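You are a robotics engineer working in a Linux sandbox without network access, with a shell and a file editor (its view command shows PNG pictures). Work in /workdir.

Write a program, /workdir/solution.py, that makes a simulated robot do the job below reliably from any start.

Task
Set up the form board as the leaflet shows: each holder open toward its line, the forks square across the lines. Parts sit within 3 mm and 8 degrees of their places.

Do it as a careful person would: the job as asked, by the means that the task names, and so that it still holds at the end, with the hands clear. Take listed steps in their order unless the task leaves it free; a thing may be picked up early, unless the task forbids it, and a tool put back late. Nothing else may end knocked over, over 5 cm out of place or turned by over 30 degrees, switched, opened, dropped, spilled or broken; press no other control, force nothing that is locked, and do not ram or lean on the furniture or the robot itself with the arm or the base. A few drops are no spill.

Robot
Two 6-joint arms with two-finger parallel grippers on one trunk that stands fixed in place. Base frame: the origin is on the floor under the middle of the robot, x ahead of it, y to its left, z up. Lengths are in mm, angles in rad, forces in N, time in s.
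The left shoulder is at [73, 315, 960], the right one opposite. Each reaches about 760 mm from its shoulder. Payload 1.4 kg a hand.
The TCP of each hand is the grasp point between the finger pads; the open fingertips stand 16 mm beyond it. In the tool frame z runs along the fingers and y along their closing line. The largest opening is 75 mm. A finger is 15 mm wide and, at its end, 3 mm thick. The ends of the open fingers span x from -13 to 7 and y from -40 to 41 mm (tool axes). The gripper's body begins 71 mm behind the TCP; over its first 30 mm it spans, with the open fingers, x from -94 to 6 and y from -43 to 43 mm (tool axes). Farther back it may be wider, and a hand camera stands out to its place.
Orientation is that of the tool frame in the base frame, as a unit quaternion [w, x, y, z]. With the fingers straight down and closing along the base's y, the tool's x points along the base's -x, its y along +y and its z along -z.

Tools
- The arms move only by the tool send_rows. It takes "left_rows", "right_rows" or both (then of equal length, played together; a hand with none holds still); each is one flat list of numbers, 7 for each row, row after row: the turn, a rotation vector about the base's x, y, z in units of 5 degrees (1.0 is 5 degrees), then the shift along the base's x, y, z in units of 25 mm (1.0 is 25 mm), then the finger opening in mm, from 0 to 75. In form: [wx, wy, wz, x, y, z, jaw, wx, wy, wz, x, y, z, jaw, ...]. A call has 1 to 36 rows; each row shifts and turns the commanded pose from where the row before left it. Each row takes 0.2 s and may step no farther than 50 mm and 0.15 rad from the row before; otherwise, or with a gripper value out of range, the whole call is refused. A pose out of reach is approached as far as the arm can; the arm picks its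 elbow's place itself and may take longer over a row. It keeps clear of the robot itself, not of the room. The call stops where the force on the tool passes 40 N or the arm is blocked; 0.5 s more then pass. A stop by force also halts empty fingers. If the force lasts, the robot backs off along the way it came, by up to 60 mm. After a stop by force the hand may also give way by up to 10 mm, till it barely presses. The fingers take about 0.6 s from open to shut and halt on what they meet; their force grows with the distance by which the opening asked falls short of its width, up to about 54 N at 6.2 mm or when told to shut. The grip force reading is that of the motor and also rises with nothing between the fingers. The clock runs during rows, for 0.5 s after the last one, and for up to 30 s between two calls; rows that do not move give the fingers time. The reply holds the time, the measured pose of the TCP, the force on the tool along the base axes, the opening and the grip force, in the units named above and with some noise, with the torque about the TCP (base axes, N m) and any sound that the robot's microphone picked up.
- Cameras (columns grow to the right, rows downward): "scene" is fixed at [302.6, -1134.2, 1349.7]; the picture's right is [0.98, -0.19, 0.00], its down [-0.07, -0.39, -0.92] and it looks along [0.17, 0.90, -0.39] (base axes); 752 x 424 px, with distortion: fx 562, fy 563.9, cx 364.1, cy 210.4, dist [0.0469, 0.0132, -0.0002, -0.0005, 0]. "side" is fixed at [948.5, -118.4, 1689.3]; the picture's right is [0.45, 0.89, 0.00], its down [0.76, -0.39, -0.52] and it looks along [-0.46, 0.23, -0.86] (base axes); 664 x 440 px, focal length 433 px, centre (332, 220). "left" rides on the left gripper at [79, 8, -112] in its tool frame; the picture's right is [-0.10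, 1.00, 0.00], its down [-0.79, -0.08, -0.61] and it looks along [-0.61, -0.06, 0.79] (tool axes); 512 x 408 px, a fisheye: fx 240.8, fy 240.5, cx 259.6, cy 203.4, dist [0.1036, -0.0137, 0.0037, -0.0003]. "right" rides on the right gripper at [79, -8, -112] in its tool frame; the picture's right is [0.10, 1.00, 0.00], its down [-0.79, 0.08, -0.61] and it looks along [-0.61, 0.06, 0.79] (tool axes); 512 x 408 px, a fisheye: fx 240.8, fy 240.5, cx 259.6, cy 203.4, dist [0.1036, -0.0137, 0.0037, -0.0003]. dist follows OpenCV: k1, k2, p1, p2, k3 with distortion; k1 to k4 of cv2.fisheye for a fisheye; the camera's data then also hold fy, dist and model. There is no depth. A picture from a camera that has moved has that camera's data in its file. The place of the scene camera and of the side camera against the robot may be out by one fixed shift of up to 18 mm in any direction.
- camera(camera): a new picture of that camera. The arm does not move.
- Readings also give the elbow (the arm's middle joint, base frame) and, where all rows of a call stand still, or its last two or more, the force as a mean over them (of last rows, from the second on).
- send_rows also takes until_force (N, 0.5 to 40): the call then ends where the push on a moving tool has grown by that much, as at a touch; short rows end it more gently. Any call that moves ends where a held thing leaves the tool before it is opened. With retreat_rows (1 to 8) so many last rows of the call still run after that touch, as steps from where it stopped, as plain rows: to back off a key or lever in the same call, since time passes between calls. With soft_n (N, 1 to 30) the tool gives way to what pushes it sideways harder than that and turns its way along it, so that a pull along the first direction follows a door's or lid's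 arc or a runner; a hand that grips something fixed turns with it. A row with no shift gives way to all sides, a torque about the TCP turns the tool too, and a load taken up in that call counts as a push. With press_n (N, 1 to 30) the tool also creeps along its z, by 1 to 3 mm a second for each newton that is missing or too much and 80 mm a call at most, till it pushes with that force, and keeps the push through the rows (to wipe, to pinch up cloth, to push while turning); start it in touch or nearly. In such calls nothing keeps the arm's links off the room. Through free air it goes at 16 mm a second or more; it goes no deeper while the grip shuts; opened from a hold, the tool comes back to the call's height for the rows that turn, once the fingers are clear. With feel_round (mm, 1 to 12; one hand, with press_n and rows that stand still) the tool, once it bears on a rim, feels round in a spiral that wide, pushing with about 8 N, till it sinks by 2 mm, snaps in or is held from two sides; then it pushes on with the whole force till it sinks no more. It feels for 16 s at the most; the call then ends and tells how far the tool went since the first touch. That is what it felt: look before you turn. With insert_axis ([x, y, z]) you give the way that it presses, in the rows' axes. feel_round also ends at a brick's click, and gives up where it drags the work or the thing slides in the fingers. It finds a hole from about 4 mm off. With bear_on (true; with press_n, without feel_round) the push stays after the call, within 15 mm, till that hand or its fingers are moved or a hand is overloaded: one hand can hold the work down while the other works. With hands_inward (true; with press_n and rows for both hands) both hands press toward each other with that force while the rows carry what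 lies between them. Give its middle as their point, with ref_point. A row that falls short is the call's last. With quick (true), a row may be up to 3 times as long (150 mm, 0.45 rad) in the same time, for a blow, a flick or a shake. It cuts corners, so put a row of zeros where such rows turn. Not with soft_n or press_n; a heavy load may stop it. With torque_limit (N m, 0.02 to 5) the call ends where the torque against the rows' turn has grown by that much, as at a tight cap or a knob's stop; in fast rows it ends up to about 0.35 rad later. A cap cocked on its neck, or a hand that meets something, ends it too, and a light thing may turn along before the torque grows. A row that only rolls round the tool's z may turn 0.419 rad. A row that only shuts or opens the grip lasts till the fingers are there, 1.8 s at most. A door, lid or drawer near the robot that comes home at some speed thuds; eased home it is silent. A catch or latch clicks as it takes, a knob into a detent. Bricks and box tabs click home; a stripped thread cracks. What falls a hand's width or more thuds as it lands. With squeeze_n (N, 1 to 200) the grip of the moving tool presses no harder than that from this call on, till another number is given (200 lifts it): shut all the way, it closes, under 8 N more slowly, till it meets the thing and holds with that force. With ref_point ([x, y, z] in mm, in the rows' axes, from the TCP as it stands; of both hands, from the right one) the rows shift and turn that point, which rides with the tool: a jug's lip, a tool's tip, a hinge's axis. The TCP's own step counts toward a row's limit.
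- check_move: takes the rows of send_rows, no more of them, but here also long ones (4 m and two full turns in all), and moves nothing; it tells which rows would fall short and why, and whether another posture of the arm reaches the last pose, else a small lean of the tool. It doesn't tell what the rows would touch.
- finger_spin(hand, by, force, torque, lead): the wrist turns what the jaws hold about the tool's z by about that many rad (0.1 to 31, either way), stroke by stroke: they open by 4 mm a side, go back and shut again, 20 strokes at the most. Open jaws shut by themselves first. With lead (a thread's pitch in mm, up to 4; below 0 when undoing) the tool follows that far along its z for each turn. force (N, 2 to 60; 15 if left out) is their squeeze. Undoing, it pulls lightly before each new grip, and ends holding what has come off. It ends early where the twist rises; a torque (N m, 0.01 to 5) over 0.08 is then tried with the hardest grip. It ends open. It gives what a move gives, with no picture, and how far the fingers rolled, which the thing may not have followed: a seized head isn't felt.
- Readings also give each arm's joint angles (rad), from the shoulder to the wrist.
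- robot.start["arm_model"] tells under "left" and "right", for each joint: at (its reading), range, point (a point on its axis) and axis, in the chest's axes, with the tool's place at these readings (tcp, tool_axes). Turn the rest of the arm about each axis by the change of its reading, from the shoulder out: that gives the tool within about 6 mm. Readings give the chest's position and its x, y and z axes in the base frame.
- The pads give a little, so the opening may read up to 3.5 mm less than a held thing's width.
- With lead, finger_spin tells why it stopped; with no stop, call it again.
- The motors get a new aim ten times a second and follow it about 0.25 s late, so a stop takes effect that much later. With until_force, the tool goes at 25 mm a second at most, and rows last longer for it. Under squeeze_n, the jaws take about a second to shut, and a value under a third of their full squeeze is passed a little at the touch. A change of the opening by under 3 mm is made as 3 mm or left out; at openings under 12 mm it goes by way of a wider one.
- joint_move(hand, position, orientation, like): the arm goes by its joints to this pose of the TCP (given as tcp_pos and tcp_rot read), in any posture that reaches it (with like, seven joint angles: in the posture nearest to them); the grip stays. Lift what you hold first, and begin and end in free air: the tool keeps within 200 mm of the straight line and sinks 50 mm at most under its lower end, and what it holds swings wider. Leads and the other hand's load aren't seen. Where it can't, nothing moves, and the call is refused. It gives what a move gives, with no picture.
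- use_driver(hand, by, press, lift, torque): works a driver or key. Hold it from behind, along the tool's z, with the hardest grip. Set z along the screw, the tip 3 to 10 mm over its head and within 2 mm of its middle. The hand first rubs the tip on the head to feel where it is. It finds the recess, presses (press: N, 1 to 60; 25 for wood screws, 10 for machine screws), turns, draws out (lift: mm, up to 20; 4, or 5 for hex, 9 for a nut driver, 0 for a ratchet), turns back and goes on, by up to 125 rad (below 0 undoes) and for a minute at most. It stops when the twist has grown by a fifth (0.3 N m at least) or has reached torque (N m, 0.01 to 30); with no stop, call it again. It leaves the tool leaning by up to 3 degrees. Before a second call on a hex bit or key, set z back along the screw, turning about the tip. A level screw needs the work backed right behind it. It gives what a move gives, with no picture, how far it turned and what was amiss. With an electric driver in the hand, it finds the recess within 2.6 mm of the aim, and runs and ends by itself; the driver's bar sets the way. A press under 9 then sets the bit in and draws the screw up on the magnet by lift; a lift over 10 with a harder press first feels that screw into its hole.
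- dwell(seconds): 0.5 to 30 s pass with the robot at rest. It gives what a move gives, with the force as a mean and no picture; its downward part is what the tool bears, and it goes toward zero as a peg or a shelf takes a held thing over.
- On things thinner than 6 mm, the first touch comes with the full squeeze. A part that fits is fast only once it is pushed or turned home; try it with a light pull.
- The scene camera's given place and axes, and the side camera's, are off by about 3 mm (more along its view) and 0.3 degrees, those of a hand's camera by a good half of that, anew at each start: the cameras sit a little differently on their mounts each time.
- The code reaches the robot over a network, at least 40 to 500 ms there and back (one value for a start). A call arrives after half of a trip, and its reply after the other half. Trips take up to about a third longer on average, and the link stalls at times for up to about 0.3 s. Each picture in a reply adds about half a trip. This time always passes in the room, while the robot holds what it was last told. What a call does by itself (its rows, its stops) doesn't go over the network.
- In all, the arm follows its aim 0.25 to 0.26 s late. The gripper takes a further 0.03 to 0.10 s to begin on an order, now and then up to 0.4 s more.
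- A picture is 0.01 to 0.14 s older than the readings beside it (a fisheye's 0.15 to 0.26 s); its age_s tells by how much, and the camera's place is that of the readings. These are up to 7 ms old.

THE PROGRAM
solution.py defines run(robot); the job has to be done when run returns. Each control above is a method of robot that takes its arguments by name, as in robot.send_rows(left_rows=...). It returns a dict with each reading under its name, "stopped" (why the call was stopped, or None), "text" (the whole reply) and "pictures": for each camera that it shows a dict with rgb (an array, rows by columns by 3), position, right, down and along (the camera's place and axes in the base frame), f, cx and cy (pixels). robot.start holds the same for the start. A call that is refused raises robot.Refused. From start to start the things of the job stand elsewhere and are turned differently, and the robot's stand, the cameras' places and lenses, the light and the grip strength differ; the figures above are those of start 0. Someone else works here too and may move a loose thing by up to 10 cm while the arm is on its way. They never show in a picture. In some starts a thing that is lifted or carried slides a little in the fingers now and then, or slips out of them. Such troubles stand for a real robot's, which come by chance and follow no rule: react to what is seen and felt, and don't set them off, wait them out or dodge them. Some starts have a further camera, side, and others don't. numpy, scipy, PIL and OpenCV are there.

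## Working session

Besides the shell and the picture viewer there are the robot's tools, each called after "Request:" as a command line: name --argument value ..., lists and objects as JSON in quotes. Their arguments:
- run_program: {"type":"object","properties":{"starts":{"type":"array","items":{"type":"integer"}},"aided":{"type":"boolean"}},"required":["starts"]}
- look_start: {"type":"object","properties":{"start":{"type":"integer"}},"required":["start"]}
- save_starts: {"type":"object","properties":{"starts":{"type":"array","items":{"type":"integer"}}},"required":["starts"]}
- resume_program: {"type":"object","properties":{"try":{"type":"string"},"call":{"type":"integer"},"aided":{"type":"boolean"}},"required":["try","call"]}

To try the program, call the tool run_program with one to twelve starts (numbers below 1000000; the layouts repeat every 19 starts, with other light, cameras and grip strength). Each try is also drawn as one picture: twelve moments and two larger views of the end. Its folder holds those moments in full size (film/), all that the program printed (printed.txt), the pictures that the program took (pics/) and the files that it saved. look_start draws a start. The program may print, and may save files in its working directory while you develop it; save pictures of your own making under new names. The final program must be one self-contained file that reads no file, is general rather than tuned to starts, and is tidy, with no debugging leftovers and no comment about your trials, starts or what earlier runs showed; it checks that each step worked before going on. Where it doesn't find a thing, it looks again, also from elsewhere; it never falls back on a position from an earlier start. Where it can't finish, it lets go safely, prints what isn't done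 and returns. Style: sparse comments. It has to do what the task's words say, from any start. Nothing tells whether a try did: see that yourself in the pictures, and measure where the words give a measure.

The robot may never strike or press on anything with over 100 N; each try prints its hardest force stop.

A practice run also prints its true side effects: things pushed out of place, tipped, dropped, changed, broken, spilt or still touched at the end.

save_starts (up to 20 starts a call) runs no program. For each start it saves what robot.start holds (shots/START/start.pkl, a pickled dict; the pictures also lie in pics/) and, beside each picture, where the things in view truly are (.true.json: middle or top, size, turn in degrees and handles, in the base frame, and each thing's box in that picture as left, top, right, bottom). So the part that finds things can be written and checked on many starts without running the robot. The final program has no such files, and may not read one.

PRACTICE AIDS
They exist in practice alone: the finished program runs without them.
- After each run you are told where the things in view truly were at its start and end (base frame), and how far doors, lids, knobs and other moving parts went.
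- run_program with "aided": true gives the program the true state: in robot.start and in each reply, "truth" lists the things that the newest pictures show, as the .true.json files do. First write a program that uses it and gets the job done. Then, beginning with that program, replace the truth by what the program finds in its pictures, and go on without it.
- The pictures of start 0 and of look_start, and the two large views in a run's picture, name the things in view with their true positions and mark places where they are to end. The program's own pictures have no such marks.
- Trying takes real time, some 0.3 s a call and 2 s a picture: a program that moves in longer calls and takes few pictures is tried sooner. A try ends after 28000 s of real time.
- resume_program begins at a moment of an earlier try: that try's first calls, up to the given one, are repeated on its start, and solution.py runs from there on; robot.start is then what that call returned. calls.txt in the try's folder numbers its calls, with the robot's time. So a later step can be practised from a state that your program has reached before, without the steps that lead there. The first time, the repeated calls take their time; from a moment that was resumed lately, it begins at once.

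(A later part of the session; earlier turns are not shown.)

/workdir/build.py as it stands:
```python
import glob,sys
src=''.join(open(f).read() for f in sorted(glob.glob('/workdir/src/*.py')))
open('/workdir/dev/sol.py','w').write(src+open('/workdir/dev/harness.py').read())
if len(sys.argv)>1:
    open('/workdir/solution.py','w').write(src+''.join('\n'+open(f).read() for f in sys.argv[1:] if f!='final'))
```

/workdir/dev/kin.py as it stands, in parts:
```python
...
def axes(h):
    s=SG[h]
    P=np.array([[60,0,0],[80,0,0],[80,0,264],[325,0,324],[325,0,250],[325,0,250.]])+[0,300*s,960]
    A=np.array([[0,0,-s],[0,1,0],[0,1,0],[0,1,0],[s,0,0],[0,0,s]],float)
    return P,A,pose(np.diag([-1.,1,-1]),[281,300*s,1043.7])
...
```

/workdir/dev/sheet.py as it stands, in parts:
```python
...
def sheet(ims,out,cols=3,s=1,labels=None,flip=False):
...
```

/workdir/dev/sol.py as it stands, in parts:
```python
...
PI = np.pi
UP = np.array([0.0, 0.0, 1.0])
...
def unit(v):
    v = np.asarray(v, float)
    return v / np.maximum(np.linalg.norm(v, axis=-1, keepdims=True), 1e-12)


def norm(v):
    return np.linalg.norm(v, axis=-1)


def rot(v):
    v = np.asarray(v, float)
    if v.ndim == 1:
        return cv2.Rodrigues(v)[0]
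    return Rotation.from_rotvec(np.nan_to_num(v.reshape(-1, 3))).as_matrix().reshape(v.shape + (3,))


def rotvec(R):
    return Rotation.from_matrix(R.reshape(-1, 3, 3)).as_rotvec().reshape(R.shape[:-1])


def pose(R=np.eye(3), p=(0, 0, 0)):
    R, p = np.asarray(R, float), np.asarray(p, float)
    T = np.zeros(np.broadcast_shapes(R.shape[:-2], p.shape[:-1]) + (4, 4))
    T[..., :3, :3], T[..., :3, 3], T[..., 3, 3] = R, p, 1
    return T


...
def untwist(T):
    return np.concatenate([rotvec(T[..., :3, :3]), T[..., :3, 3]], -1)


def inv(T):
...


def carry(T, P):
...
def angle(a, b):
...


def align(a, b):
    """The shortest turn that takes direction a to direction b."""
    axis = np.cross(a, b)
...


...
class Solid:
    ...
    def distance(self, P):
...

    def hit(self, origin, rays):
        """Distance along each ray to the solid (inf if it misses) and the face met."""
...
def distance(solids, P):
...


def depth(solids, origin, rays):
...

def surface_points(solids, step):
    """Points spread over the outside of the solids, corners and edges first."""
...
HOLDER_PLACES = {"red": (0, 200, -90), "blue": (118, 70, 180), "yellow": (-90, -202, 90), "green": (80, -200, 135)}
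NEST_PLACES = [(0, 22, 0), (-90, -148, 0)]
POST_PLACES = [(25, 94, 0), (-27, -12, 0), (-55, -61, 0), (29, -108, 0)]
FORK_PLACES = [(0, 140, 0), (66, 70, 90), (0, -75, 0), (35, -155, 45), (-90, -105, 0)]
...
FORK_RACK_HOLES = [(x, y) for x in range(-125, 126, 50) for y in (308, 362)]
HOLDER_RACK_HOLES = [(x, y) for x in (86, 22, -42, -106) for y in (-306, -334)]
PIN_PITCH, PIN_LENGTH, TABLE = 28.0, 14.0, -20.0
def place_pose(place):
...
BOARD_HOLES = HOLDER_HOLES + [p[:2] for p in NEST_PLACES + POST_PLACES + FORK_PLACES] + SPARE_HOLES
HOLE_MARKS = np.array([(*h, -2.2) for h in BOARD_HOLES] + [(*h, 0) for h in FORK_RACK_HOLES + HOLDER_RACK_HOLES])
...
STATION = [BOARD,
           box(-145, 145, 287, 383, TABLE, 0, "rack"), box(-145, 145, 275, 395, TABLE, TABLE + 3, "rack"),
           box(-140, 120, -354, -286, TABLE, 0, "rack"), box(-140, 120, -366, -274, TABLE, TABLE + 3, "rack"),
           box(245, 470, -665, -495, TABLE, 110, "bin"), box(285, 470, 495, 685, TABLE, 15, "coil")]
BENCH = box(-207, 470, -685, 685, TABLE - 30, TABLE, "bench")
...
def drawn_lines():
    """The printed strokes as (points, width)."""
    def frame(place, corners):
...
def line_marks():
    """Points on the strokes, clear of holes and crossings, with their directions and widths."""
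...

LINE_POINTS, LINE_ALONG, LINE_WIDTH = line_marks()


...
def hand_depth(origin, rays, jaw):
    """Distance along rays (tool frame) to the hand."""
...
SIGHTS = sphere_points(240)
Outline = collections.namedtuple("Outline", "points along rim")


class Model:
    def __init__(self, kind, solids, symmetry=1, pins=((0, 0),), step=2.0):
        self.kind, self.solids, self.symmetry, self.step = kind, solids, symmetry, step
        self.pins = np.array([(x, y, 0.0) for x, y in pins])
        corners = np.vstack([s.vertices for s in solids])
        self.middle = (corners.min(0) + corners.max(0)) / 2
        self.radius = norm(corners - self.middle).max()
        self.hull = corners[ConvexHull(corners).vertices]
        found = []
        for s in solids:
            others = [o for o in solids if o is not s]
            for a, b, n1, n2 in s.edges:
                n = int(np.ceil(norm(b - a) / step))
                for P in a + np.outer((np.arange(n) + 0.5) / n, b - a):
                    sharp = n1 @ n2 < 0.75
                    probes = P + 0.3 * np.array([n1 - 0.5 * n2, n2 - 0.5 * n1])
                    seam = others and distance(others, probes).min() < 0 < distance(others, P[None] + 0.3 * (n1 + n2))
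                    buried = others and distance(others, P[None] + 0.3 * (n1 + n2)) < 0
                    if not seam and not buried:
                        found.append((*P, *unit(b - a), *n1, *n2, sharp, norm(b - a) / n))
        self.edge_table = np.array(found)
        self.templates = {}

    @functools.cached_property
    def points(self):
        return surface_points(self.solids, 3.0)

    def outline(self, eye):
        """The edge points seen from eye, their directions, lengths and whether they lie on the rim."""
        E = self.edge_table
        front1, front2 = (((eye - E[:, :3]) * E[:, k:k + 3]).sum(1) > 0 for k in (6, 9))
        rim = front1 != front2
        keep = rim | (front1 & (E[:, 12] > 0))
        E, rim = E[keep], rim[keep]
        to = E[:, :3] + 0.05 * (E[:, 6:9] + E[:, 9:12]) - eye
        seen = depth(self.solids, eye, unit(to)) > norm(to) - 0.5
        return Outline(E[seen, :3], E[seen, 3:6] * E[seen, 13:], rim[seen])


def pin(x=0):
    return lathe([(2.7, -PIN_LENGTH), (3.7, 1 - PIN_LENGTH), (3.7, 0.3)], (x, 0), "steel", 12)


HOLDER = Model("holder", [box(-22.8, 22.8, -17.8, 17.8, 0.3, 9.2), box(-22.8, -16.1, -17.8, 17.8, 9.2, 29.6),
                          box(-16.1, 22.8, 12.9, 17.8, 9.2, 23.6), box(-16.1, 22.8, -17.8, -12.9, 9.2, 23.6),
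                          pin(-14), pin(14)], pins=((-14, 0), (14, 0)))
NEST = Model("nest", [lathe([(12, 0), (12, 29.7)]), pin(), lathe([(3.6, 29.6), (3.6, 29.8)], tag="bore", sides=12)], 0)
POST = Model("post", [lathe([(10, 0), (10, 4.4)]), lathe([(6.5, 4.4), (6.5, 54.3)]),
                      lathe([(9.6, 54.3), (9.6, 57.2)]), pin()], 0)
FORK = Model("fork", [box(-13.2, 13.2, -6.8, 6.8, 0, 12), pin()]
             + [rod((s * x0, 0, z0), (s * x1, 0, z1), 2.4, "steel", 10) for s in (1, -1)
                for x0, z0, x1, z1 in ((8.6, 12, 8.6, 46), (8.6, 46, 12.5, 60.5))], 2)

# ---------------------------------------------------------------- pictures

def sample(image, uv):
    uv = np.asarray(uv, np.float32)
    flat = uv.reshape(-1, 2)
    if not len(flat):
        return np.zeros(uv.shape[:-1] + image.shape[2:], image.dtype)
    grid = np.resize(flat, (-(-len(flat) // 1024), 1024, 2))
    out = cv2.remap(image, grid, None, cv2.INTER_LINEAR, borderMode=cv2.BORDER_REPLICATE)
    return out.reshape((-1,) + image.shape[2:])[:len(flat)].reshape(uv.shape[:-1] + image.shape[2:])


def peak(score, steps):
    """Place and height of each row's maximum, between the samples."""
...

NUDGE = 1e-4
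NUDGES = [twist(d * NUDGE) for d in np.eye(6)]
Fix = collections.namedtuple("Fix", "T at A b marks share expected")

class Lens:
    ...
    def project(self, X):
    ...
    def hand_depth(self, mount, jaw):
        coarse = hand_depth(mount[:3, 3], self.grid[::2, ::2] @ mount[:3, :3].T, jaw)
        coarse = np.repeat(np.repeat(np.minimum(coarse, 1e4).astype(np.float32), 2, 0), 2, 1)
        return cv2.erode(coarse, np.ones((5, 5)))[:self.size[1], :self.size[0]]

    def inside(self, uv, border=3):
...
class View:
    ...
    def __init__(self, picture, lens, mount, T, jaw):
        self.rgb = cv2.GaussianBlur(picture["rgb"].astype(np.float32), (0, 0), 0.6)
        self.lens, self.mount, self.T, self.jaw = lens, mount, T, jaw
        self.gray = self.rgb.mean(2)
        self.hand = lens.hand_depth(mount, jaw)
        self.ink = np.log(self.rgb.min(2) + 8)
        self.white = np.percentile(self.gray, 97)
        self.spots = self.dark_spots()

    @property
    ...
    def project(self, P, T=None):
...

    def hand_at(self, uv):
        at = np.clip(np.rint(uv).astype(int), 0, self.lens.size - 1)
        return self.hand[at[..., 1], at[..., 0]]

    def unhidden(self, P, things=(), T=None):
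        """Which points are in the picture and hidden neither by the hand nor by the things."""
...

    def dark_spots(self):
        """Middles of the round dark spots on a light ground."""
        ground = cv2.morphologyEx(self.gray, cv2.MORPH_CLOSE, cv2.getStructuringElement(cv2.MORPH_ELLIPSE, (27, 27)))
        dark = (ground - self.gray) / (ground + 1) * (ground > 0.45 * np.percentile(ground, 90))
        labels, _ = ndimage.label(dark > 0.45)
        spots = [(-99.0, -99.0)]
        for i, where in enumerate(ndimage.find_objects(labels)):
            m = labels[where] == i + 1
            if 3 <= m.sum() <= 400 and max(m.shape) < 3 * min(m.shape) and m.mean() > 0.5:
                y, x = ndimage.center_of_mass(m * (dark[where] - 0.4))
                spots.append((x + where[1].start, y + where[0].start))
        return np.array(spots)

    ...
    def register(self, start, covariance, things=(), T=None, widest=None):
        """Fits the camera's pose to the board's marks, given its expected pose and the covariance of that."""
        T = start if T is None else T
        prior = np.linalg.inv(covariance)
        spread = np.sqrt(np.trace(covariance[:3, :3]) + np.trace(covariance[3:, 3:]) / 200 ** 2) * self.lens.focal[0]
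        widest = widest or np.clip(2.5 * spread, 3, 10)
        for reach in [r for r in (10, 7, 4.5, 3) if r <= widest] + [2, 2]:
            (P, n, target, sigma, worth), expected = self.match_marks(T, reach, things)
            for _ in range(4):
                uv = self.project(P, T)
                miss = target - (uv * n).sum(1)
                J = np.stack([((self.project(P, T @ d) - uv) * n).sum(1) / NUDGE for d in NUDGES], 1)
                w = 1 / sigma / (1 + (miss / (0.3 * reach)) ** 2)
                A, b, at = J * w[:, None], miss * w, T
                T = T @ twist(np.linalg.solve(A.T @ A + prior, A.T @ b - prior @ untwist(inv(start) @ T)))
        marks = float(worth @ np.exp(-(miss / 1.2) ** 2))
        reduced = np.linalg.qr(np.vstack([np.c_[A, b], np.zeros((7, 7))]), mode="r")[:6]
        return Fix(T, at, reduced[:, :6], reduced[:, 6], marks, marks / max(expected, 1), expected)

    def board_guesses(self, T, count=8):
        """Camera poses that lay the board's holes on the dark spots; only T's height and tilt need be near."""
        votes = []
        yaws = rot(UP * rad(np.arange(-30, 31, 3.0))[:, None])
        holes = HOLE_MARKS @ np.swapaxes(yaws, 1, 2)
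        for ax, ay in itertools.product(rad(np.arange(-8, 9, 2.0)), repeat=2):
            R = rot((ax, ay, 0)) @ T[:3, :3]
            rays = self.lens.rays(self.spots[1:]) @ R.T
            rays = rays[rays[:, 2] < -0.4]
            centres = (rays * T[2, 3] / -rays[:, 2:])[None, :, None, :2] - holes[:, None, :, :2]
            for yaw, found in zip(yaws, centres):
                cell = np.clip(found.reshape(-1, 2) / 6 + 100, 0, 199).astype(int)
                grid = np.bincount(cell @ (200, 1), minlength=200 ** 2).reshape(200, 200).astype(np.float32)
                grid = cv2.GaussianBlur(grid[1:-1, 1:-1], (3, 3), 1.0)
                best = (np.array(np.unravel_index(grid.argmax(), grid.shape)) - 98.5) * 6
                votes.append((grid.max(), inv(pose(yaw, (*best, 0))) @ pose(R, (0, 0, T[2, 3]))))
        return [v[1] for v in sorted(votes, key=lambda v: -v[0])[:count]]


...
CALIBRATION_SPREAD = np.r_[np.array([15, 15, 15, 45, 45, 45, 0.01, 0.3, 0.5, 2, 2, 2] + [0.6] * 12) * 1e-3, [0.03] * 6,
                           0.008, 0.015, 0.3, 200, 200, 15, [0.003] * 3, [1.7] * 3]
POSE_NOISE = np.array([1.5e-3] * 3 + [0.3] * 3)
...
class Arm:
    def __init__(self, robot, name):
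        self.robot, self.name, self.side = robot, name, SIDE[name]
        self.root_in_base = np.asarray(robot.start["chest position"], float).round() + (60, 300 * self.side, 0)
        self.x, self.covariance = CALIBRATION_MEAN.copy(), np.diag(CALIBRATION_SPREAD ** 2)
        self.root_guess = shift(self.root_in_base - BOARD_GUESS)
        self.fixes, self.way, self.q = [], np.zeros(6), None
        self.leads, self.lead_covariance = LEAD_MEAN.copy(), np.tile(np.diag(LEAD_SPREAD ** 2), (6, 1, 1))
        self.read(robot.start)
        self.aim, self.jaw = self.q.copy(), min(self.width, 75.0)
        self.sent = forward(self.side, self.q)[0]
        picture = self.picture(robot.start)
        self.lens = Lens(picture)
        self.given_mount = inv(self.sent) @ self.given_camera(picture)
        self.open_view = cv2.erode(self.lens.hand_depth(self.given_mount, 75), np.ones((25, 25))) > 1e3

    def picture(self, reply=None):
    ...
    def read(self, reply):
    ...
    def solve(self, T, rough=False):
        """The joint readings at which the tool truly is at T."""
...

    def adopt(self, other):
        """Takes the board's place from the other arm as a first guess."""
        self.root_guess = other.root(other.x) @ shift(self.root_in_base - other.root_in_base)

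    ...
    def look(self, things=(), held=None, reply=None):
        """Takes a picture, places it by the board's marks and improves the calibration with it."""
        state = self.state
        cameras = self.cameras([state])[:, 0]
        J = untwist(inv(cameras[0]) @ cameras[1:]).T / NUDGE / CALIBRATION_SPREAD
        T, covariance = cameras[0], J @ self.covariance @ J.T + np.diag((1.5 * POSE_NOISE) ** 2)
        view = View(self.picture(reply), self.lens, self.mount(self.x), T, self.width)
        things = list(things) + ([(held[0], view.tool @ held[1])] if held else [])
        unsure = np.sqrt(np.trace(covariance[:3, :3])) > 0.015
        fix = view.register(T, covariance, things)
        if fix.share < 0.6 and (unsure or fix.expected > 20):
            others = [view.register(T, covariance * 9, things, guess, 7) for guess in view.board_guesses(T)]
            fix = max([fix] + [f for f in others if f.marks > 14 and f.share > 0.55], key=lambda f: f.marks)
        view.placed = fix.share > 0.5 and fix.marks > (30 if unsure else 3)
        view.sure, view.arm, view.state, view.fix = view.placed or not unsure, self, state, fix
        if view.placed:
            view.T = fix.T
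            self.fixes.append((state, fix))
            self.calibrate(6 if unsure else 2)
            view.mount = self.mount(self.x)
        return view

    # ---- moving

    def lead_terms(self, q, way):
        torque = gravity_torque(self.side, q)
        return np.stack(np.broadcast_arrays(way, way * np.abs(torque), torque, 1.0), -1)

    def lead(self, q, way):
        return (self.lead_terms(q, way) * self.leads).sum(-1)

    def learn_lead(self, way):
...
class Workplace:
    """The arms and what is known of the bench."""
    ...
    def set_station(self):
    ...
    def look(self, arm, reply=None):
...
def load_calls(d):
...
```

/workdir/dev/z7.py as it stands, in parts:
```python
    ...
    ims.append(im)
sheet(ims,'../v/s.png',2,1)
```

View /workdir/v/s.png

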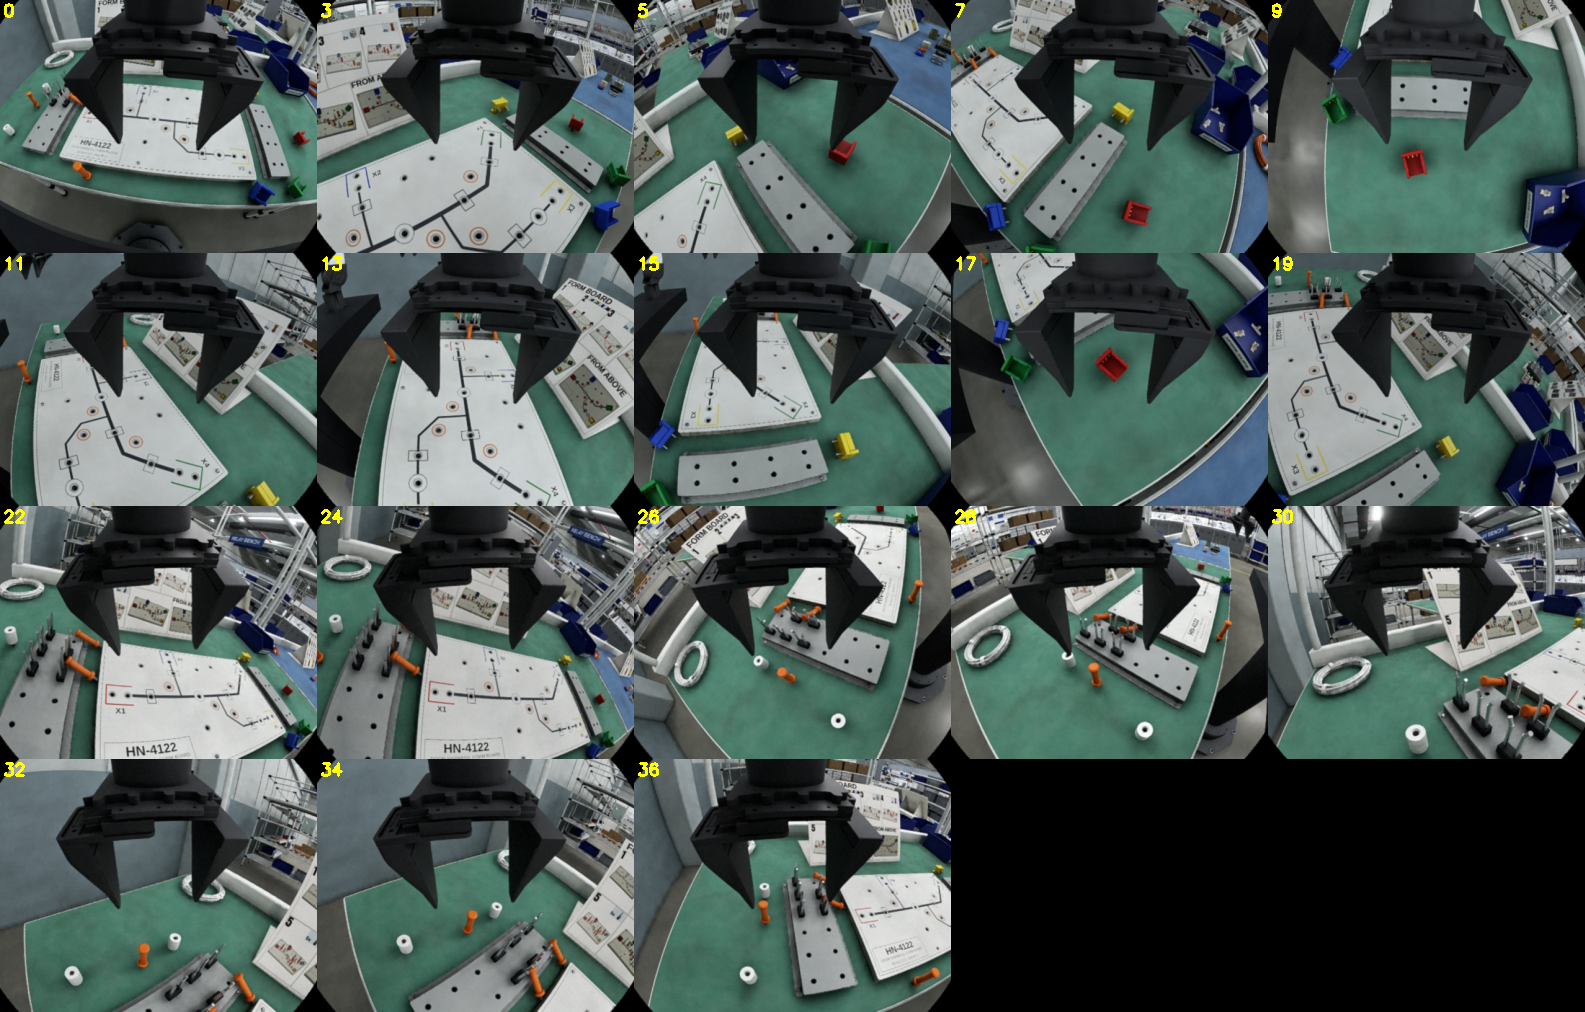

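```bash
cd /workdir && python3 - <<'E'
s=open('src/25_parts.py').read()
s=s.replace('''Outline = collections.namedtuple("Outline", "points along rim")
''','''Outline = collections.namedtuple("Outline", "points along rim")
Templates = collections.namedtuple("Templates", "spots areas tags points along rim")
TAGS = ("body", "steel", "bore")
''')
s=s.replace('''    def __init__(self, kind, solids, symmetry=1, pins=((0, 0),), step=2.0):
        self.kind, self.solids, self.symmetry, self.step = kind, solids, symmetry, step
''','''    def __init__(self, kind, solids, centre, symmetry=1, pins=((0, 0),), step=2.0):
        self.kind, self.solids, self.symmetry = kind, solids, symmetry
        self.centre = np.array([0, 0, centre], float)
''')
s=s.replace('''        self.edge_table = np.array(found)
        self.templates = {}
''','''        self.edge_table = np.array(found)
''')
s=s.replace('''        return surface_points(self.solids, 3.0)
''','''        return surface_points(self.solids, 3.0)

    @functools.cached_property
    def few_points(self):
        return surface_points(self.solids, 7.0)

    @functools.cached_property
    def templates(self):
        """For each line of sight, points spread over what is seen of the part and along its edges."""
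        def spread(count, among):
            return np.linspace(0, among, count, endpoint=False).astype(int)

        grid = np.moveaxis(np.mgrid[-1:1:61j, -1:1:61j], 0, -1).reshape(-1, 2) * self.radius
        cell, rows = (self.radius / 30) ** 2, []
        grid = grid[norm(grid) < self.radius]
        grid = grid[np.argsort(np.rint(grid[:, 0] / 4) * 1e3 + grid[:, 1], kind="stable")]
        tag_of = np.array([TAGS.index(s.tag) for s in self.solids])
        for sight in SIGHTS:
            origins = self.middle + 100 * sight + grid @ align(UP, sight)[:, :2].T
            hits = np.array([s.hit(origins, -sight)[0] for s in self.solids])
            far, tags = hits.min(0), tag_of[hits.argmin(0)]
            spots, areas = [], []
            for count, k in ((70, tags == 0), (30, tags > 0)):
                k = np.flatnonzero(k & np.isfinite(far))
                areas += [len(k) * cell / count] * count
                spots += list(k[spread(count, len(k))]) if len(k) else [spots[0] if spots else far.argmin()] * count
            edge = self.outline(self.middle + 250 * sight)
            length = np.cumsum(norm(np.cross(edge.along, sight)))
            k = np.searchsorted(length, (np.arange(110) + 0.5) / 110 * length[-1])
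            along = edge.along[k] / norm(np.cross(edge.along[k], sight))[:, None] * length[-1] / 110
            rows.append((origins[spots] - far[spots, None] * sight, areas, tags[spots], edge.points[k], along, edge.rim[k]))
        spots, areas, tags, points, along, rim = (np.array(x, np.float32) for x in zip(*rows))
        areas *= np.where(tags > 0, self.detail_weight, 1)
        along /= (norm(along) * rim).sum(1).mean()
        return Templates(spots, areas / areas.sum(1).mean(), tags.astype(np.int32), points, along, rim)

    @property
    def detail_weight(self):
        return {"fork": 0.8, "nest": 2.0}.get(self.kind, 1.5)

    def apart(self, A, B):
        """How far poses differ: in mm at the centre, and in rad beyond the part's symmetry."""
        turns = [angle(A[..., :3, 2], B[..., :3, 2])]
        if self.symmetry:
            a = angle(A[..., :3, 0], B[..., :3, 0])
            turns.append(a if self.symmetry == 1 else np.minimum(a, PI - a))
        return norm(carry(A, self.centre) - carry(B, self.centre)), np.max(turns, axis=0)
''')
s=s.replace('pin(-14), pin(14)], pins=','pin(-14), pin(14)], 12, pins=')
s=s.replace('tag="bore", sides=12)], 0)','tag="bore", sides=12)], 14, 0)')
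s=s.replace('pin()], 0)\nFORK','pin()], 28, 0)\nFORK')
s=s.replace('60.5))], 2)','60.5))], 8, 2)')
s+='''MODELS = {"red": HOLDER, "blue": HOLDER, "yellow": HOLDER, "green": HOLDER, "white": NEST, "orange": POST, "black": FORK}
PLACES = ([(colour, place_pose(p)) for colour, p in HOLDER_PLACES.items()] + [("white", place_pose(p)) for p in NEST_PLACES]
          + [("orange", place_pose(p)) for p in POST_PLACES] + [("black", place_pose(p)) for p in FORK_PLACES])
STOCK = collections.Counter(colour for colour, _ in PLACES)
'''
open('src/25_parts.py','w').write(s)

s=open('src/20_station.py').read()
s=s.replace('''LINE_POINTS, LINE_ALONG, LINE_WIDTH = line_marks()
''','''def ink_map():
    """Distance in mm from each square millimetre of the tops to the nearest print, hole or screw."""
    def at(points):
        return np.rint((np.array(points, float)[..., ::-1] + INK_ORIGIN[::-1]) * 16).astype(np.int32)

    blank = np.ones(2 * INK_ORIGIN, np.uint8)
    for points, width in drawn_lines():
        cv2.polylines(blank, [at(points)], False, 0, max(int(width), 1), shift=4)
    for spots, r in ((BOARD_HOLES, 7), (FORK_RACK_HOLES + HOLDER_RACK_HOLES + SCREWS, 5)):
        for p in spots:
            cv2.circle(blank, at(p).tolist(), 16 * r, 0, -1, shift=4)
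    for x0, x1, y0, y1 in LETTERING:
        cv2.rectangle(blank, *at([(x0, y0), (x1, y1)]).tolist(), 0, -1, shift=4)
    return cv2.distanceTransform(blank, cv2.DIST_L2, 5)


SCREWS = [(132, 224), (132, -224), (-132, -224), (-132, 40)]
LETTERING = [(x - 7, x + 7, y - 10, y + 10) for x, y in ((-32, 200), (118, 32), (-122, -202), (122, -200))] + [
    (-107, -91, 113, 197), (-119, -112, 92, 218), (-132, -124, 115, 196)]
INK_ORIGIN = np.array([160, 400])
INK = ink_map()
HOLES = cKDTree(HOLE_MARKS[:, :2])
LINE_POINTS, LINE_ALONG, LINE_WIDTH = line_marks()
''')
open('src/20_station.py','w').write(s)

s=open('src/30_view.py').read()
s=s.replace('"T at A b marks share expected"','"T covariance at A b marks share expected"')
s=s.replace('return Fix(T, at, reduced','return Fix(T, np.linalg.inv(A.T @ A + prior), at, reduced')
s=s.replace('''        self.rgb = cv2.GaussianBlur(picture["rgb"].astype(np.float32), (0, 0), 0.6)
        self.lens, self.mount, self.T, self.jaw = lens, mount, T, jaw
        self.gray = self.rgb.mean(2)
        self.hand = lens.hand_depth(mount, jaw)
        self.ink = np.log(self.rgb.min(2) + 8)
        self.white = np.percentile(self.gray, 97)
        self.spots = self.dark_spots()
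''','''        self.raw, self.lens, self.mount, self.T, self.jaw = picture["rgb"], lens, mount, T, jaw
        self.hand = lens.hand_depth(mount, jaw)
        rgb = self.rgb
        self.ink = np.log(rgb.min(2) + 8)
        self.white = np.percentile(rgb.mean(2), 97)
        self.spots = self.dark_spots(rgb.mean(2))

    @property
    def rgb(self):
        return cv2.GaussianBlur(self.raw.astype(np.float32), (0, 0), 0.6)
''')
s=s.replace('''    def dark_spots(self):''','''    @staticmethod
    def dark_spots(gray):''').replace('cv2.morphologyEx(self.gray,','cv2.morphologyEx(gray,').replace('(ground - self.gray)','(ground - gray)')
s=s.replace('''        return cv2.erode(coarse, np.ones((5, 5)))[:self.size[1], :self.size[0]]
''','''        return cv2.erode(coarse, np.ones((5, 5)))[:self.size[1], :self.size[0]].astype(np.float16)
''')
s=s.replace('''        coarse = np.repeat(np.repeat(np.minimum(coarse, 1e4).astype(np.float32), 2, 0), 2, 1)
        return cv2.erode(coarse, np.ones((5, 5)))[:self.size[1], :self.size[0]].astype(np.float16)
''','''        return cv2.erode(self.full(np.minimum(coarse, FAR).astype(np.uint16)), np.ones((5, 5)))

    def full(self, half):
        return np.repeat(np.repeat(half, 2, 0), 2, 1)[:self.size[1], :self.size[0]]
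''')
s=s.replace('NUDGE = 1e-4\n','FAR = 5000\nNUDGE = 1e-4\n')
open('src/30_view.py','w').write(s)

s=open('src/40_arm.py').read()
s=s.replace('''        state = self.state
        cameras = self.cameras([state])[:, 0]
        J = untwist(inv(cameras[0]) @ cameras[1:]).T / NUDGE / CALIBRATION_SPREAD
        T, covariance = cameras[0], J @ self.covariance @ J.T + np.diag((1.5 * POSE_NOISE) ** 2)
        view =''','''        state = self.state
        T, covariance = self.expected_camera(state)
        view =''')
s=s.replace('''    def adopt(self, other):''','''    def expected_camera(self, state):
        cameras = self.cameras([state])[:, 0]
        J = untwist(inv(cameras[0]) @ cameras[1:]).T / NUDGE / CALIBRATION_SPREAD
        return cameras[0], J @ self.covariance @ J.T + np.diag((1.5 * POSE_NOISE) ** 2)

    def adopt(self, other):''')
s=s.replace('''view.sure, view.arm, view.state, view.fix = view.placed or not unsure, self, state, fix
        if view.placed:
            view.T = fix.T
''','''view.sure, view.arm, view.state, view.covariance = view.placed or not unsure, self, state, covariance
        if view.placed:
            view.T, view.covariance = fix.T, fix.covariance
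            if fix.marks > 25:
                self.whites.append(view.board_white())
''')
s=s.replace("self.fixes, self.way, self.q = [], np.zeros(6), None","self.fixes, self.whites, self.way, self.q = [], [], np.zeros(6), None")
s=s.replace('''    # ---- moving
''','''    def replace(self, view, things):
        """Places an earlier picture anew, with the calibration as it is now."""
        view.T, view.covariance = self.expected_camera(view.state)
        fix = view.register(view.T, view.covariance, things)
        if fix.share > 0.5 and fix.marks > 3:
            view.T, view.covariance = fix.T, fix.covariance

    # ---- moving
''')
open('src/40_arm.py','w').write(s)
s=open('src/30_view.py').read()
s=s.replace('''    def board_guesses(self''','''    def board_white(self):
        P = np.stack(np.meshgrid(np.arange(-140, 141, 7), np.arange(-230, 231, 7), [0.0]), -1).reshape(-1, 3)
        seen = sample(self.rgb, self.project(P[self.unhidden(P)]))
        return np.median(seen[seen.sum(1) >= np.median(seen.sum(1))], 0) if len(seen) > 40 else np.full(3, self.white)

    def board_guesses(self''')
open('src/30_view.py','w').write(s)
E
cat > src/50_finding.py <<'E'

# ---------------------------------------------------------------- what the pixels speak for

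HUES = {"red": (1, 9), "orange": (23, 8), "yellow": (51, 10), "green": (127, 14), "blue": (230, 16)}


def ramp(x, a, b):
    return np.clip((x - a) / (b - a), 0, 1)


def disc(r):
    return cv2.getStructuringElement(cv2.MORPH_ELLIPSE, (2 * r + 1, 2 * r + 1))


def shrunk(mask, r):
    return cv2.erode(mask.astype(np.uint8), disc(r)) > 0


class Evidence:
    """Per pixel, from -100 to 100, how much it speaks for each colour being there instead of the bare station."""

    def __init__(self, view, solids, balls):
        lens, eye = view.lens, view.T[:3, 3].astype(np.float32)
        rays = (lens.grid[::2, ::2] @ view.T[:3, :3].T).astype(np.float32)
        hits = np.array([s.hit(eye, rays)[0] for s in solids])
        far = np.minimum(hits.min(0), FAR)
        tag = np.where(far < FAR, np.array([s.tag for s in solids])[hits.argmin(0)], "")
        for ball in balls - eye:
            covered = (rays @ ball > np.sqrt(max(ball @ ball - 65 ** 2, 1))) & (far > norm(ball))
            far[covered], tag[covered] = norm(ball), "arm"
        P = eye + rays * far[..., None]
        slack = int(np.clip(1.5 + 2 * view.blur(P[far < FAR].mean(0) if (far < FAR).any() else eye + 200), 2, 6))
        inside = lens.inside(np.stack(np.meshgrid(*map(np.arange, lens.size)), -1))
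        free = inside & (view.hand == FAR)
        bench = lens.full((tag == "bench") & (P[..., 2] > TABLE - 1) & (np.abs(P[..., :2] - (120, 0)) < (320, 675)).all(-1))
        top = ((tag == "board") | (tag == "rack")) & (P[..., 2] > -0.1)
        ink = sample(INK, (P[..., :2] + INK_ORIGIN)[..., ::-1]) < slack * far / lens.focal[0]
        self.bench, self.plain = shrunk(bench & free, slack), shrunk(lens.full(top) & free, slack) & ~lens.full(ink & top)
        self.open = (lens.full(np.isin(tag, ("bench", "board", "rack"))) | (view.project_below(rays))) & free
        self.front = np.where(inside, np.minimum(lens.full(far), view.hand), 0).astype(np.uint16)

        whites = view.arm.whites or [np.full(3, view.white)]
        hue, saturation, value = cv2.split(cv2.cvtColor(view.rgb / np.median(whites, 0).astype(np.float32), cv2.COLOR_RGB2HSV))
        lit, strong = ramp(value, 0.03, 0.09), ramp(saturation, 0.44, 0.6)
        member = {c: strong * ramp(np.abs((hue - h + 180) % 360 - 180), w + 6, w) for c, (h, w) in HUES.items()}
        maps = {c: lit * (2 * m - 1) for c, m in member.items()}
        maps["mat"] = ramp(saturation, 0.14, 0.24) * ramp(np.abs(hue - 162), 28, 18) * lit
        neutral = np.maximum(ramp(saturation, 0.25, 0.13), ramp(saturation * value, 0.05, 0.025))
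        shade = 1 - value / (cv2.morphologyEx(value, cv2.MORPH_CLOSE, np.ones((17, 17))) + 0.01)
        wide_shade = 1 - value / (cv2.morphologyEx(value, cv2.MORPH_CLOSE, np.ones((49, 49))) + 0.01)

        def against_ground(could_be, on_top):
            sure = np.where(self.bench, 1, np.where(self.plain, on_top, 0))
            return could_be * (1 + sure) - 1

        maps["white"] = against_ground(neutral * ramp(value, 0.14, 0.3), 0.9 * ramp(wide_shade, 0.07, 0.2) - 0.2)
        maps["black"] = against_ground(neutral * ramp(value, 0.38, 0.22), 1)
        maps["steel"] = against_ground(np.maximum(neutral, ramp(value, 0.25, 0.15)), 1.7 * ramp(shade, 0.08, 0.26) - 0.7)
        maps["bore"] = 2 * ramp(shade, 0.15, 0.45) * ramp(value, 0.6, 0.4) - 1
        self.maps = {c: (100 * m).astype(np.int8) for c, m in maps.items()}


class Patch:
    """A straightened cut-out of a picture round a point, on which poses of one part are scored."""

    def __init__(self, view, centre, radius, colour, things):
        self.view, self.colour, self.model = view, colour, MODELS[colour]
        self.eye, evidence = view.T[:3, 3], view.evidence
        to = centre - self.eye
        self.frame = pose(align(view.T[:3, 2], unit(to)) @ view.T[:3, :3], self.eye)
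        self.focal = min(1.1 * view.lens.focal[0], 1.3 * norm(to))
        self.half = int(self.focal * radius / norm(to)) + 2
        xy = np.moveaxis(np.mgrid[-self.half:self.half + 1, -self.half:self.half + 1][::-1], 0, -1) / self.focal
        local = unit(np.dstack([xy, np.ones(xy.shape[:2])]))
        rays = local @ self.frame[:3, :3].T
        uv = view.lens.project(rays @ view.T[:3, :3]).astype(np.float32)

        def cut(image, how=cv2.INTER_LINEAR):
            return cv2.remap(image.astype(np.float32), uv, None, how)

        front, taken = cut(evidence.front, cv2.INTER_NEAREST), np.zeros(xy.shape[:2], bool)
        for model, T in things:
            near = norm(np.cross(rays, carry(T, model.middle) - self.eye)) < model.radius
            if near.any():
                there = depth(model.solids, carry(inv(T), self.eye), rays[near] @ T[:3, :3])
                front[near] = np.minimum(front[near], there)
                taken[near] |= np.isfinite(there) & (model is self.model or colour in ("white", "black"))
        front[[0, -1]] = front[:, [0, -1]] = 0
        self.front = (cv2.erode(front, np.ones((2, 2))) * local[..., 2] + 2.5).astype(np.float32).ravel()
        taken = ~shrunk(~taken, 2)
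        maps = np.array([cut(evidence.maps[c]) / 100 for c in (colour, "steel", "bore")])
        maps = np.where(taken, np.minimum(maps, 0), maps)

        image = np.log(cut(view.rgb) + 14)
        gx, gy = (cv2.Sobel(image, cv2.CV_32F, *d) / 8 for d in ((1, 0), (0, 1)))
        field = np.dstack([(gy * gy - gx * gx).mean(2), -2 * (gx * gy).mean(2)])
        size = np.sqrt(norm(field)) + 1e-6
        weight = ramp(size, 0.008, 0.06) * (size / cv2.dilate(size, np.ones((3, 3)))) ** 2
        own = np.maximum(cut(evidence.bench | evidence.plain), ramp(cv2.dilate(maps[0], disc(2)), 0, 0.6))
        if colour in HUES:
            own = np.maximum(ramp(cv2.dilate(maps[0], disc(2)), 0, 0.6), 0.5 * own)
        field *= (weight * (0.3 + 0.7 * own) * ~taken / size ** 2)[..., None]
        self.maps = [np.ravel([cv2.GaussianBlur(m, (0, 0), s) for m in maps]) for s in (0.5, 1.3)]
        self.fields = [(cv2.GaussianBlur(field, (0, 0), s) * gain).reshape(-1, 2) for s, gain in ((0.7, 1.2), (1.8, 1.7))]
        self.worth = min((240 / norm(to)) ** 2, 1.3)

    def measure(self, T, coarse=0):
        """Per pose: the evidence inside the outline, that of the edges, and how much of the part is in sight."""
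        t, side = self.model.templates, 2 * self.half + 1
        M = (inv(self.frame) @ T).astype(np.float32)
        R, p = np.swapaxes(M[:, :3, :3], 1, 2), M[:, None, :3, 3]
        k = (-(R @ (M[:, :3, :3] @ self.model.middle + M[:, :3, 3])[..., None])[..., 0] @ SIGHTS.T).argmax(1)

        def place(P):
            X = P @ R + p
            xy = X[..., :2] / np.maximum(X[..., 2:], 1)
            at = np.clip(xy * np.float32(self.focal) + np.float32(self.half + 0.5), 0, side - 1).astype(np.int32)
            index = at[..., 1] * side + at[..., 0]
            return xy, index, X[..., 2] < self.front[index]

        _, index, seen = place(t.spots[k])
        area = t.areas[k] * seen
        inside = (area * self.maps[coarse][index + t.tags[k] * side * side]).sum(1)
        xy, index, seen = place(t.points[k])
        along = t.along[k] @ R
        dx, dy = (along[..., i] - along[..., 2] * xy[..., i] for i in (0, 1))
        length, field = np.hypot(dx, dy) + 1e-9, self.fields[coarse][index]
        match = np.maximum((field[..., 0] * (dx * dx - dy * dy) + field[..., 1] * 2 * dx * dy) / length, 0)
        edges = ((match - 0.2 * length) * seen * (0.7 + 0.3 * t.rim[k])).sum(1)
        return inside, edges, area.sum(1) / t.areas[k].sum(1)


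def match(patches, T, coarse=0):
    total = sum(p.worth * (inside + 0.6 * edges) for p in patches for inside, edges, _ in [p.measure(T, coarse)])
    return total / sum(p.worth for p in patches)


# ---------------------------------------------------------------- fitting a part's pose

def support_gap(model, T, solids):
    """How far the part is above what could bear it; below zero it is sunk in."""
    P = carry(T, model.few_points)
    gap = distance(solids, P)
    sunk = (gap < 0) & (P[..., 2] > -17)
    if sunk.any():
        gap[sunk] = np.maximum(gap[sunk], 6 - HOLES.query(P[sunk][:, :2], distance_upper_bound=30)[0])
    return gap.min(-1)


def moved_about(T, centre, step):
    """Poses turned about a point of theirs and shifted, both in the outer frame's axes."""
    R, at = rot(step[..., :3]) @ T[..., :3, :3], carry(T, centre) + step[..., 3:]
    return pose(R, at - R @ centre)


def climb(score, seeds, centre, spread, random, counts=(120, 80, 50, 32, 20, 12, 8, 6, 6), brood=14):
    """Improves the best seeds by shrinking random steps; score takes poses and whether the search is still coarse."""
    T, value = seeds, score(seeds, 1)
    for k, count in enumerate(counts):
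        T = T[np.argsort(-value)[:count]]
        steps = random.normal(size=(len(T), brood + 2 * k, 6)) * spread * 0.75 ** k
        steps *= random.random(steps.shape) < 0.7
        steps[:, 0] = 0
        tried = moved_about(T[:, None], centre, steps)
        values = score(tried.reshape(-1, 4, 4), int(k < len(counts) // 2)).reshape(len(T), -1)
        T, value = tried[np.arange(len(T)), values.argmax(1)], values.max(1)
    order = np.argsort(-value)
    return T[order], value[order]


def edge_pulls(patch, T, reach):
    """Least-squares rows that pull the part's edges onto the picture's, for a step as in moved_about."""
    view, model = patch.view, patch.model
    edge = model.outline(carry(inv(T), patch.eye))
    X = carry(inv(patch.frame) @ T, edge.points)
    at = np.clip(X[:, :2] / X[:, 2:] * patch.focal + patch.half + 0.5, 0, 2 * patch.half).astype(int)
    seen = X[:, 2] < patch.front[at @ (1, 2 * patch.half + 1)] - 1
    W, along = carry(T, edge.points[seen]), edge.along[seen] @ T[:3, :3].T
    uv = view.project(W)
    tangent = view.project(W + along) - uv
    n = unit(tangent)[:, ::-1] * (1, -1)
    steps = np.arange(-reach - 1, reach + 1.1, 0.5)
    profile = sample(patch.image, uv[:, None] + steps[:, None] * n[:, None])
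    slope = norm(profile[:, 2:] - profile[:, :-2])
    offset, height, _ = peak(slope * np.exp(-0.3 * (steps[1:-1] / reach) ** 2), steps[1:-1])
    good = height > 4
    weight = (ramp(height, 2, 14) * np.sqrt(np.minimum(norm(tangent) / 4, 1)) * (0.6 + 0.4 * edge.rim[seen]))[good]
    W, uv, n, offset = W[good], uv[good], n[good], offset[good]
    slopes = np.stack([((view.project(W + 0.01 * d) - uv) * n).sum(1) / 0.01 for d in np.eye(3)], 1)
    rows = np.c_[np.cross(W - carry(T, model.centre), slopes), slopes, offset]
    return rows * (weight / 0.6 / (1 + (offset / (0.5 * reach)) ** 2))[:, None]


def polish(patches, T, prior, pulls=None):
    """Fits the edges to below a pixel. prior is the covariance of T; pulls gives further rows for a pose."""
    model, start, root = patches[0].model, T, np.linalg.inv(np.linalg.cholesky(prior))
    for reach in (2.5, 2, 2, 1.5, 1.5):
        gone = np.r_[rotvec(T[:3, :3] @ start[:3, :3].T), carry(T, model.centre) - carry(start, model.centre)]
        rows = [np.c_[root, -root @ gone]] + ([pulls(T)] if pulls else [])
        for patch in patches:
            reduced = np.linalg.qr(np.vstack([edge_pulls(patch, T, reach), np.zeros((7, 7))]), mode="r")[:6]
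            noise = patch.view.doubt(carry(T, model.centre), own=patch is not patches[-1])
            rows.append(np.linalg.solve(np.linalg.cholesky(np.eye(6) + reduced[:, :6] @ noise @ reduced[:, :6].T), reduced))
        A = np.vstack(rows)
        covariance = np.linalg.inv(A[:, :6].T @ A[:, :6])
        T = moved_about(T, model.centre, covariance @ A[:, :6].T @ A[:, 6])
    return T, covariance
E
python3 - <<'E'
s=open('/workdir/src/50_finding.py').read()
s=s.replace('''        self.open = (lens.full(np.isin(tag, ("bench", "board", "rack"))) | (view.project_below(rays))) & free
''','''        self.open = lens.full(np.isin(tag, ("bench", "board", "rack", ""))) & free
''')
s=s.replace('''        image = np.log(cut(view.rgb) + 14)
''','''        self.image = view.rgb
        image = np.log(cut(self.image) + 14)
''')
s=s.replace('''        slack = int(np.clip(1.5 + 2 * view.blur(P[far < FAR].mean(0) if (far < FAR).any() else eye + 200), 2, 6))
''','''        slack = int(np.clip(1.5 + 1.5 * np.sqrt(np.trace(view.doubt(carry(view.T, 250 * UP))[3:, 3:])), 2, 6))
''')
s=s.replace('''            noise = patch.view.doubt(carry(T, model.centre), own=patch is not patches[-1])
''','''            centre = carry(T, model.centre)
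            sight = np.r_[0, 0, 0, unit(centre - patch.eye)] * 0.012 * norm(centre - patch.eye)
            noise = np.diag([1e-4] * 3 + [0.02] * 3) + np.outer(sight, sight)
            if patch is not patches[-1]:
                noise += patch.view.doubt(centre) + patches[-1].view.doubt(centre)
''')
open('/workdir/src/50_finding.py','w').write(s)
s=open('/workdir/src/30_view.py').read()
s=s.replace('''    def hand_at(self, uv):''','''    def doubt(self, point):
        """Covariance of the turn about a point, and of its shift, that the doubt in the camera's pose makes."""
        R = self.T[:3, :3]
        J = np.block([[R, np.zeros((3, 3))], [np.cross(R.T, point - self.T[:3, 3]).T, R]])
        return J @ self.covariance @ J.T

    def hand_at(self, uv):''')
open('/workdir/src/30_view.py','w').write(s)
E
cat > dev/views.py <<'E'
from sol import *
import pickle,os,time
class Fake:
    def __init__(s,start): s.start=start
def world_of(d,upto=None):
    """re-register the hand pictures of a recorded run"""
    C=load_calls(d);w=Workplace(Fake(C[0][2]));A={a.name:a for a in w.arms}
    w.look(A['right'],C[0][2]).call=0;A['left'].adopt(A['right']);w.set_station()
    for i,(n,kw,r) in enumerate(C[1:upto],1):
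        if n=='camera': w.look(A[kw['camera']],r).call=i
        elif 'left_joint angles' in r:
            for a in A.values():
                a.read(r);a.aim=a.q+a.lead(a.q,a.way)
    w.C=C;return w
def overlay(v,items,centre,half=45,s=4,pts=None):
    uv=v.project(np.asarray(centre,float));x,y=np.clip(np.rint(uv).astype(int),-100,600)
    im=np.pad(v.rgb,((300,300),(300,300),(0,0)))[y+300-half:y+300+half,x+300-half:x+300+half]
    im=cv2.resize(np.clip(255*(im/255)**.75,0,255).astype(np.uint8),None,fx=s,fy=s,interpolation=cv2.INTER_CUBIC)
    def put(P,c):
        for p in (v.project(P)-(x-half,y-half)+.5)*s-.5: cv2.circle(im,(int(round(p[0]*4)),int(round(p[1]*4))),2,c,-1,cv2.LINE_AA,2)
    for m,T in items: put(carry(T,m.outline(carry(inv(T),v.T[:3,3])).points),(0,255,255))
    if pts is not None: put(pts,(255,0,255))
    return im[::-1,::-1]
E
cat > dev/z8.py <<'E'
from views import *
from sheet import sheet
w=world_of('../runs/010_start21');V={v.call:v for v in w.views}
ims=[];lab=[]
for i in (24,28,7):
    v=V[i];v.arm.replace(v,[]);t=time.time();e=Evidence(v,[BENCH]+STATION,np.zeros((0,3)));print(time.time()-t)
    g=lambda m:np.repeat(np.clip(m.astype(int)+128,0,255).astype(np.uint8)[...,None],3,2)
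    col=np.dstack([np.maximum(e.maps['red'],e.maps['orange']),np.maximum(e.maps['green'],e.maps['yellow']),e.maps['blue']]).astype(int).clip(0)*2
    col=(col+40*e.bench[...,None]+80*e.plain[...,None]).clip(0,255).astype(np.uint8)
    ims+=[col,g(e.maps['white']),g(e.maps['black']),g(e.maps['steel'])];lab+=['col','white','black','steel']
sheet(ims,'../v/s.png',4,.75,lab,True)
for m in (HOLDER,NEST,POST,FORK): t=time.time();m.templates;print(m.kind,time.time()-t,len(m.few_points))
E
python3 build.py && cd dev && python3 z8.py
```

```text
0.13389205932617188
0.13600635528564453
0.1362929344177246
holder 1.1288270950317383 242
nest 0.6183266639709473 77
post 0.8874819278717041 91
fork 0.9383766651153564 78
```

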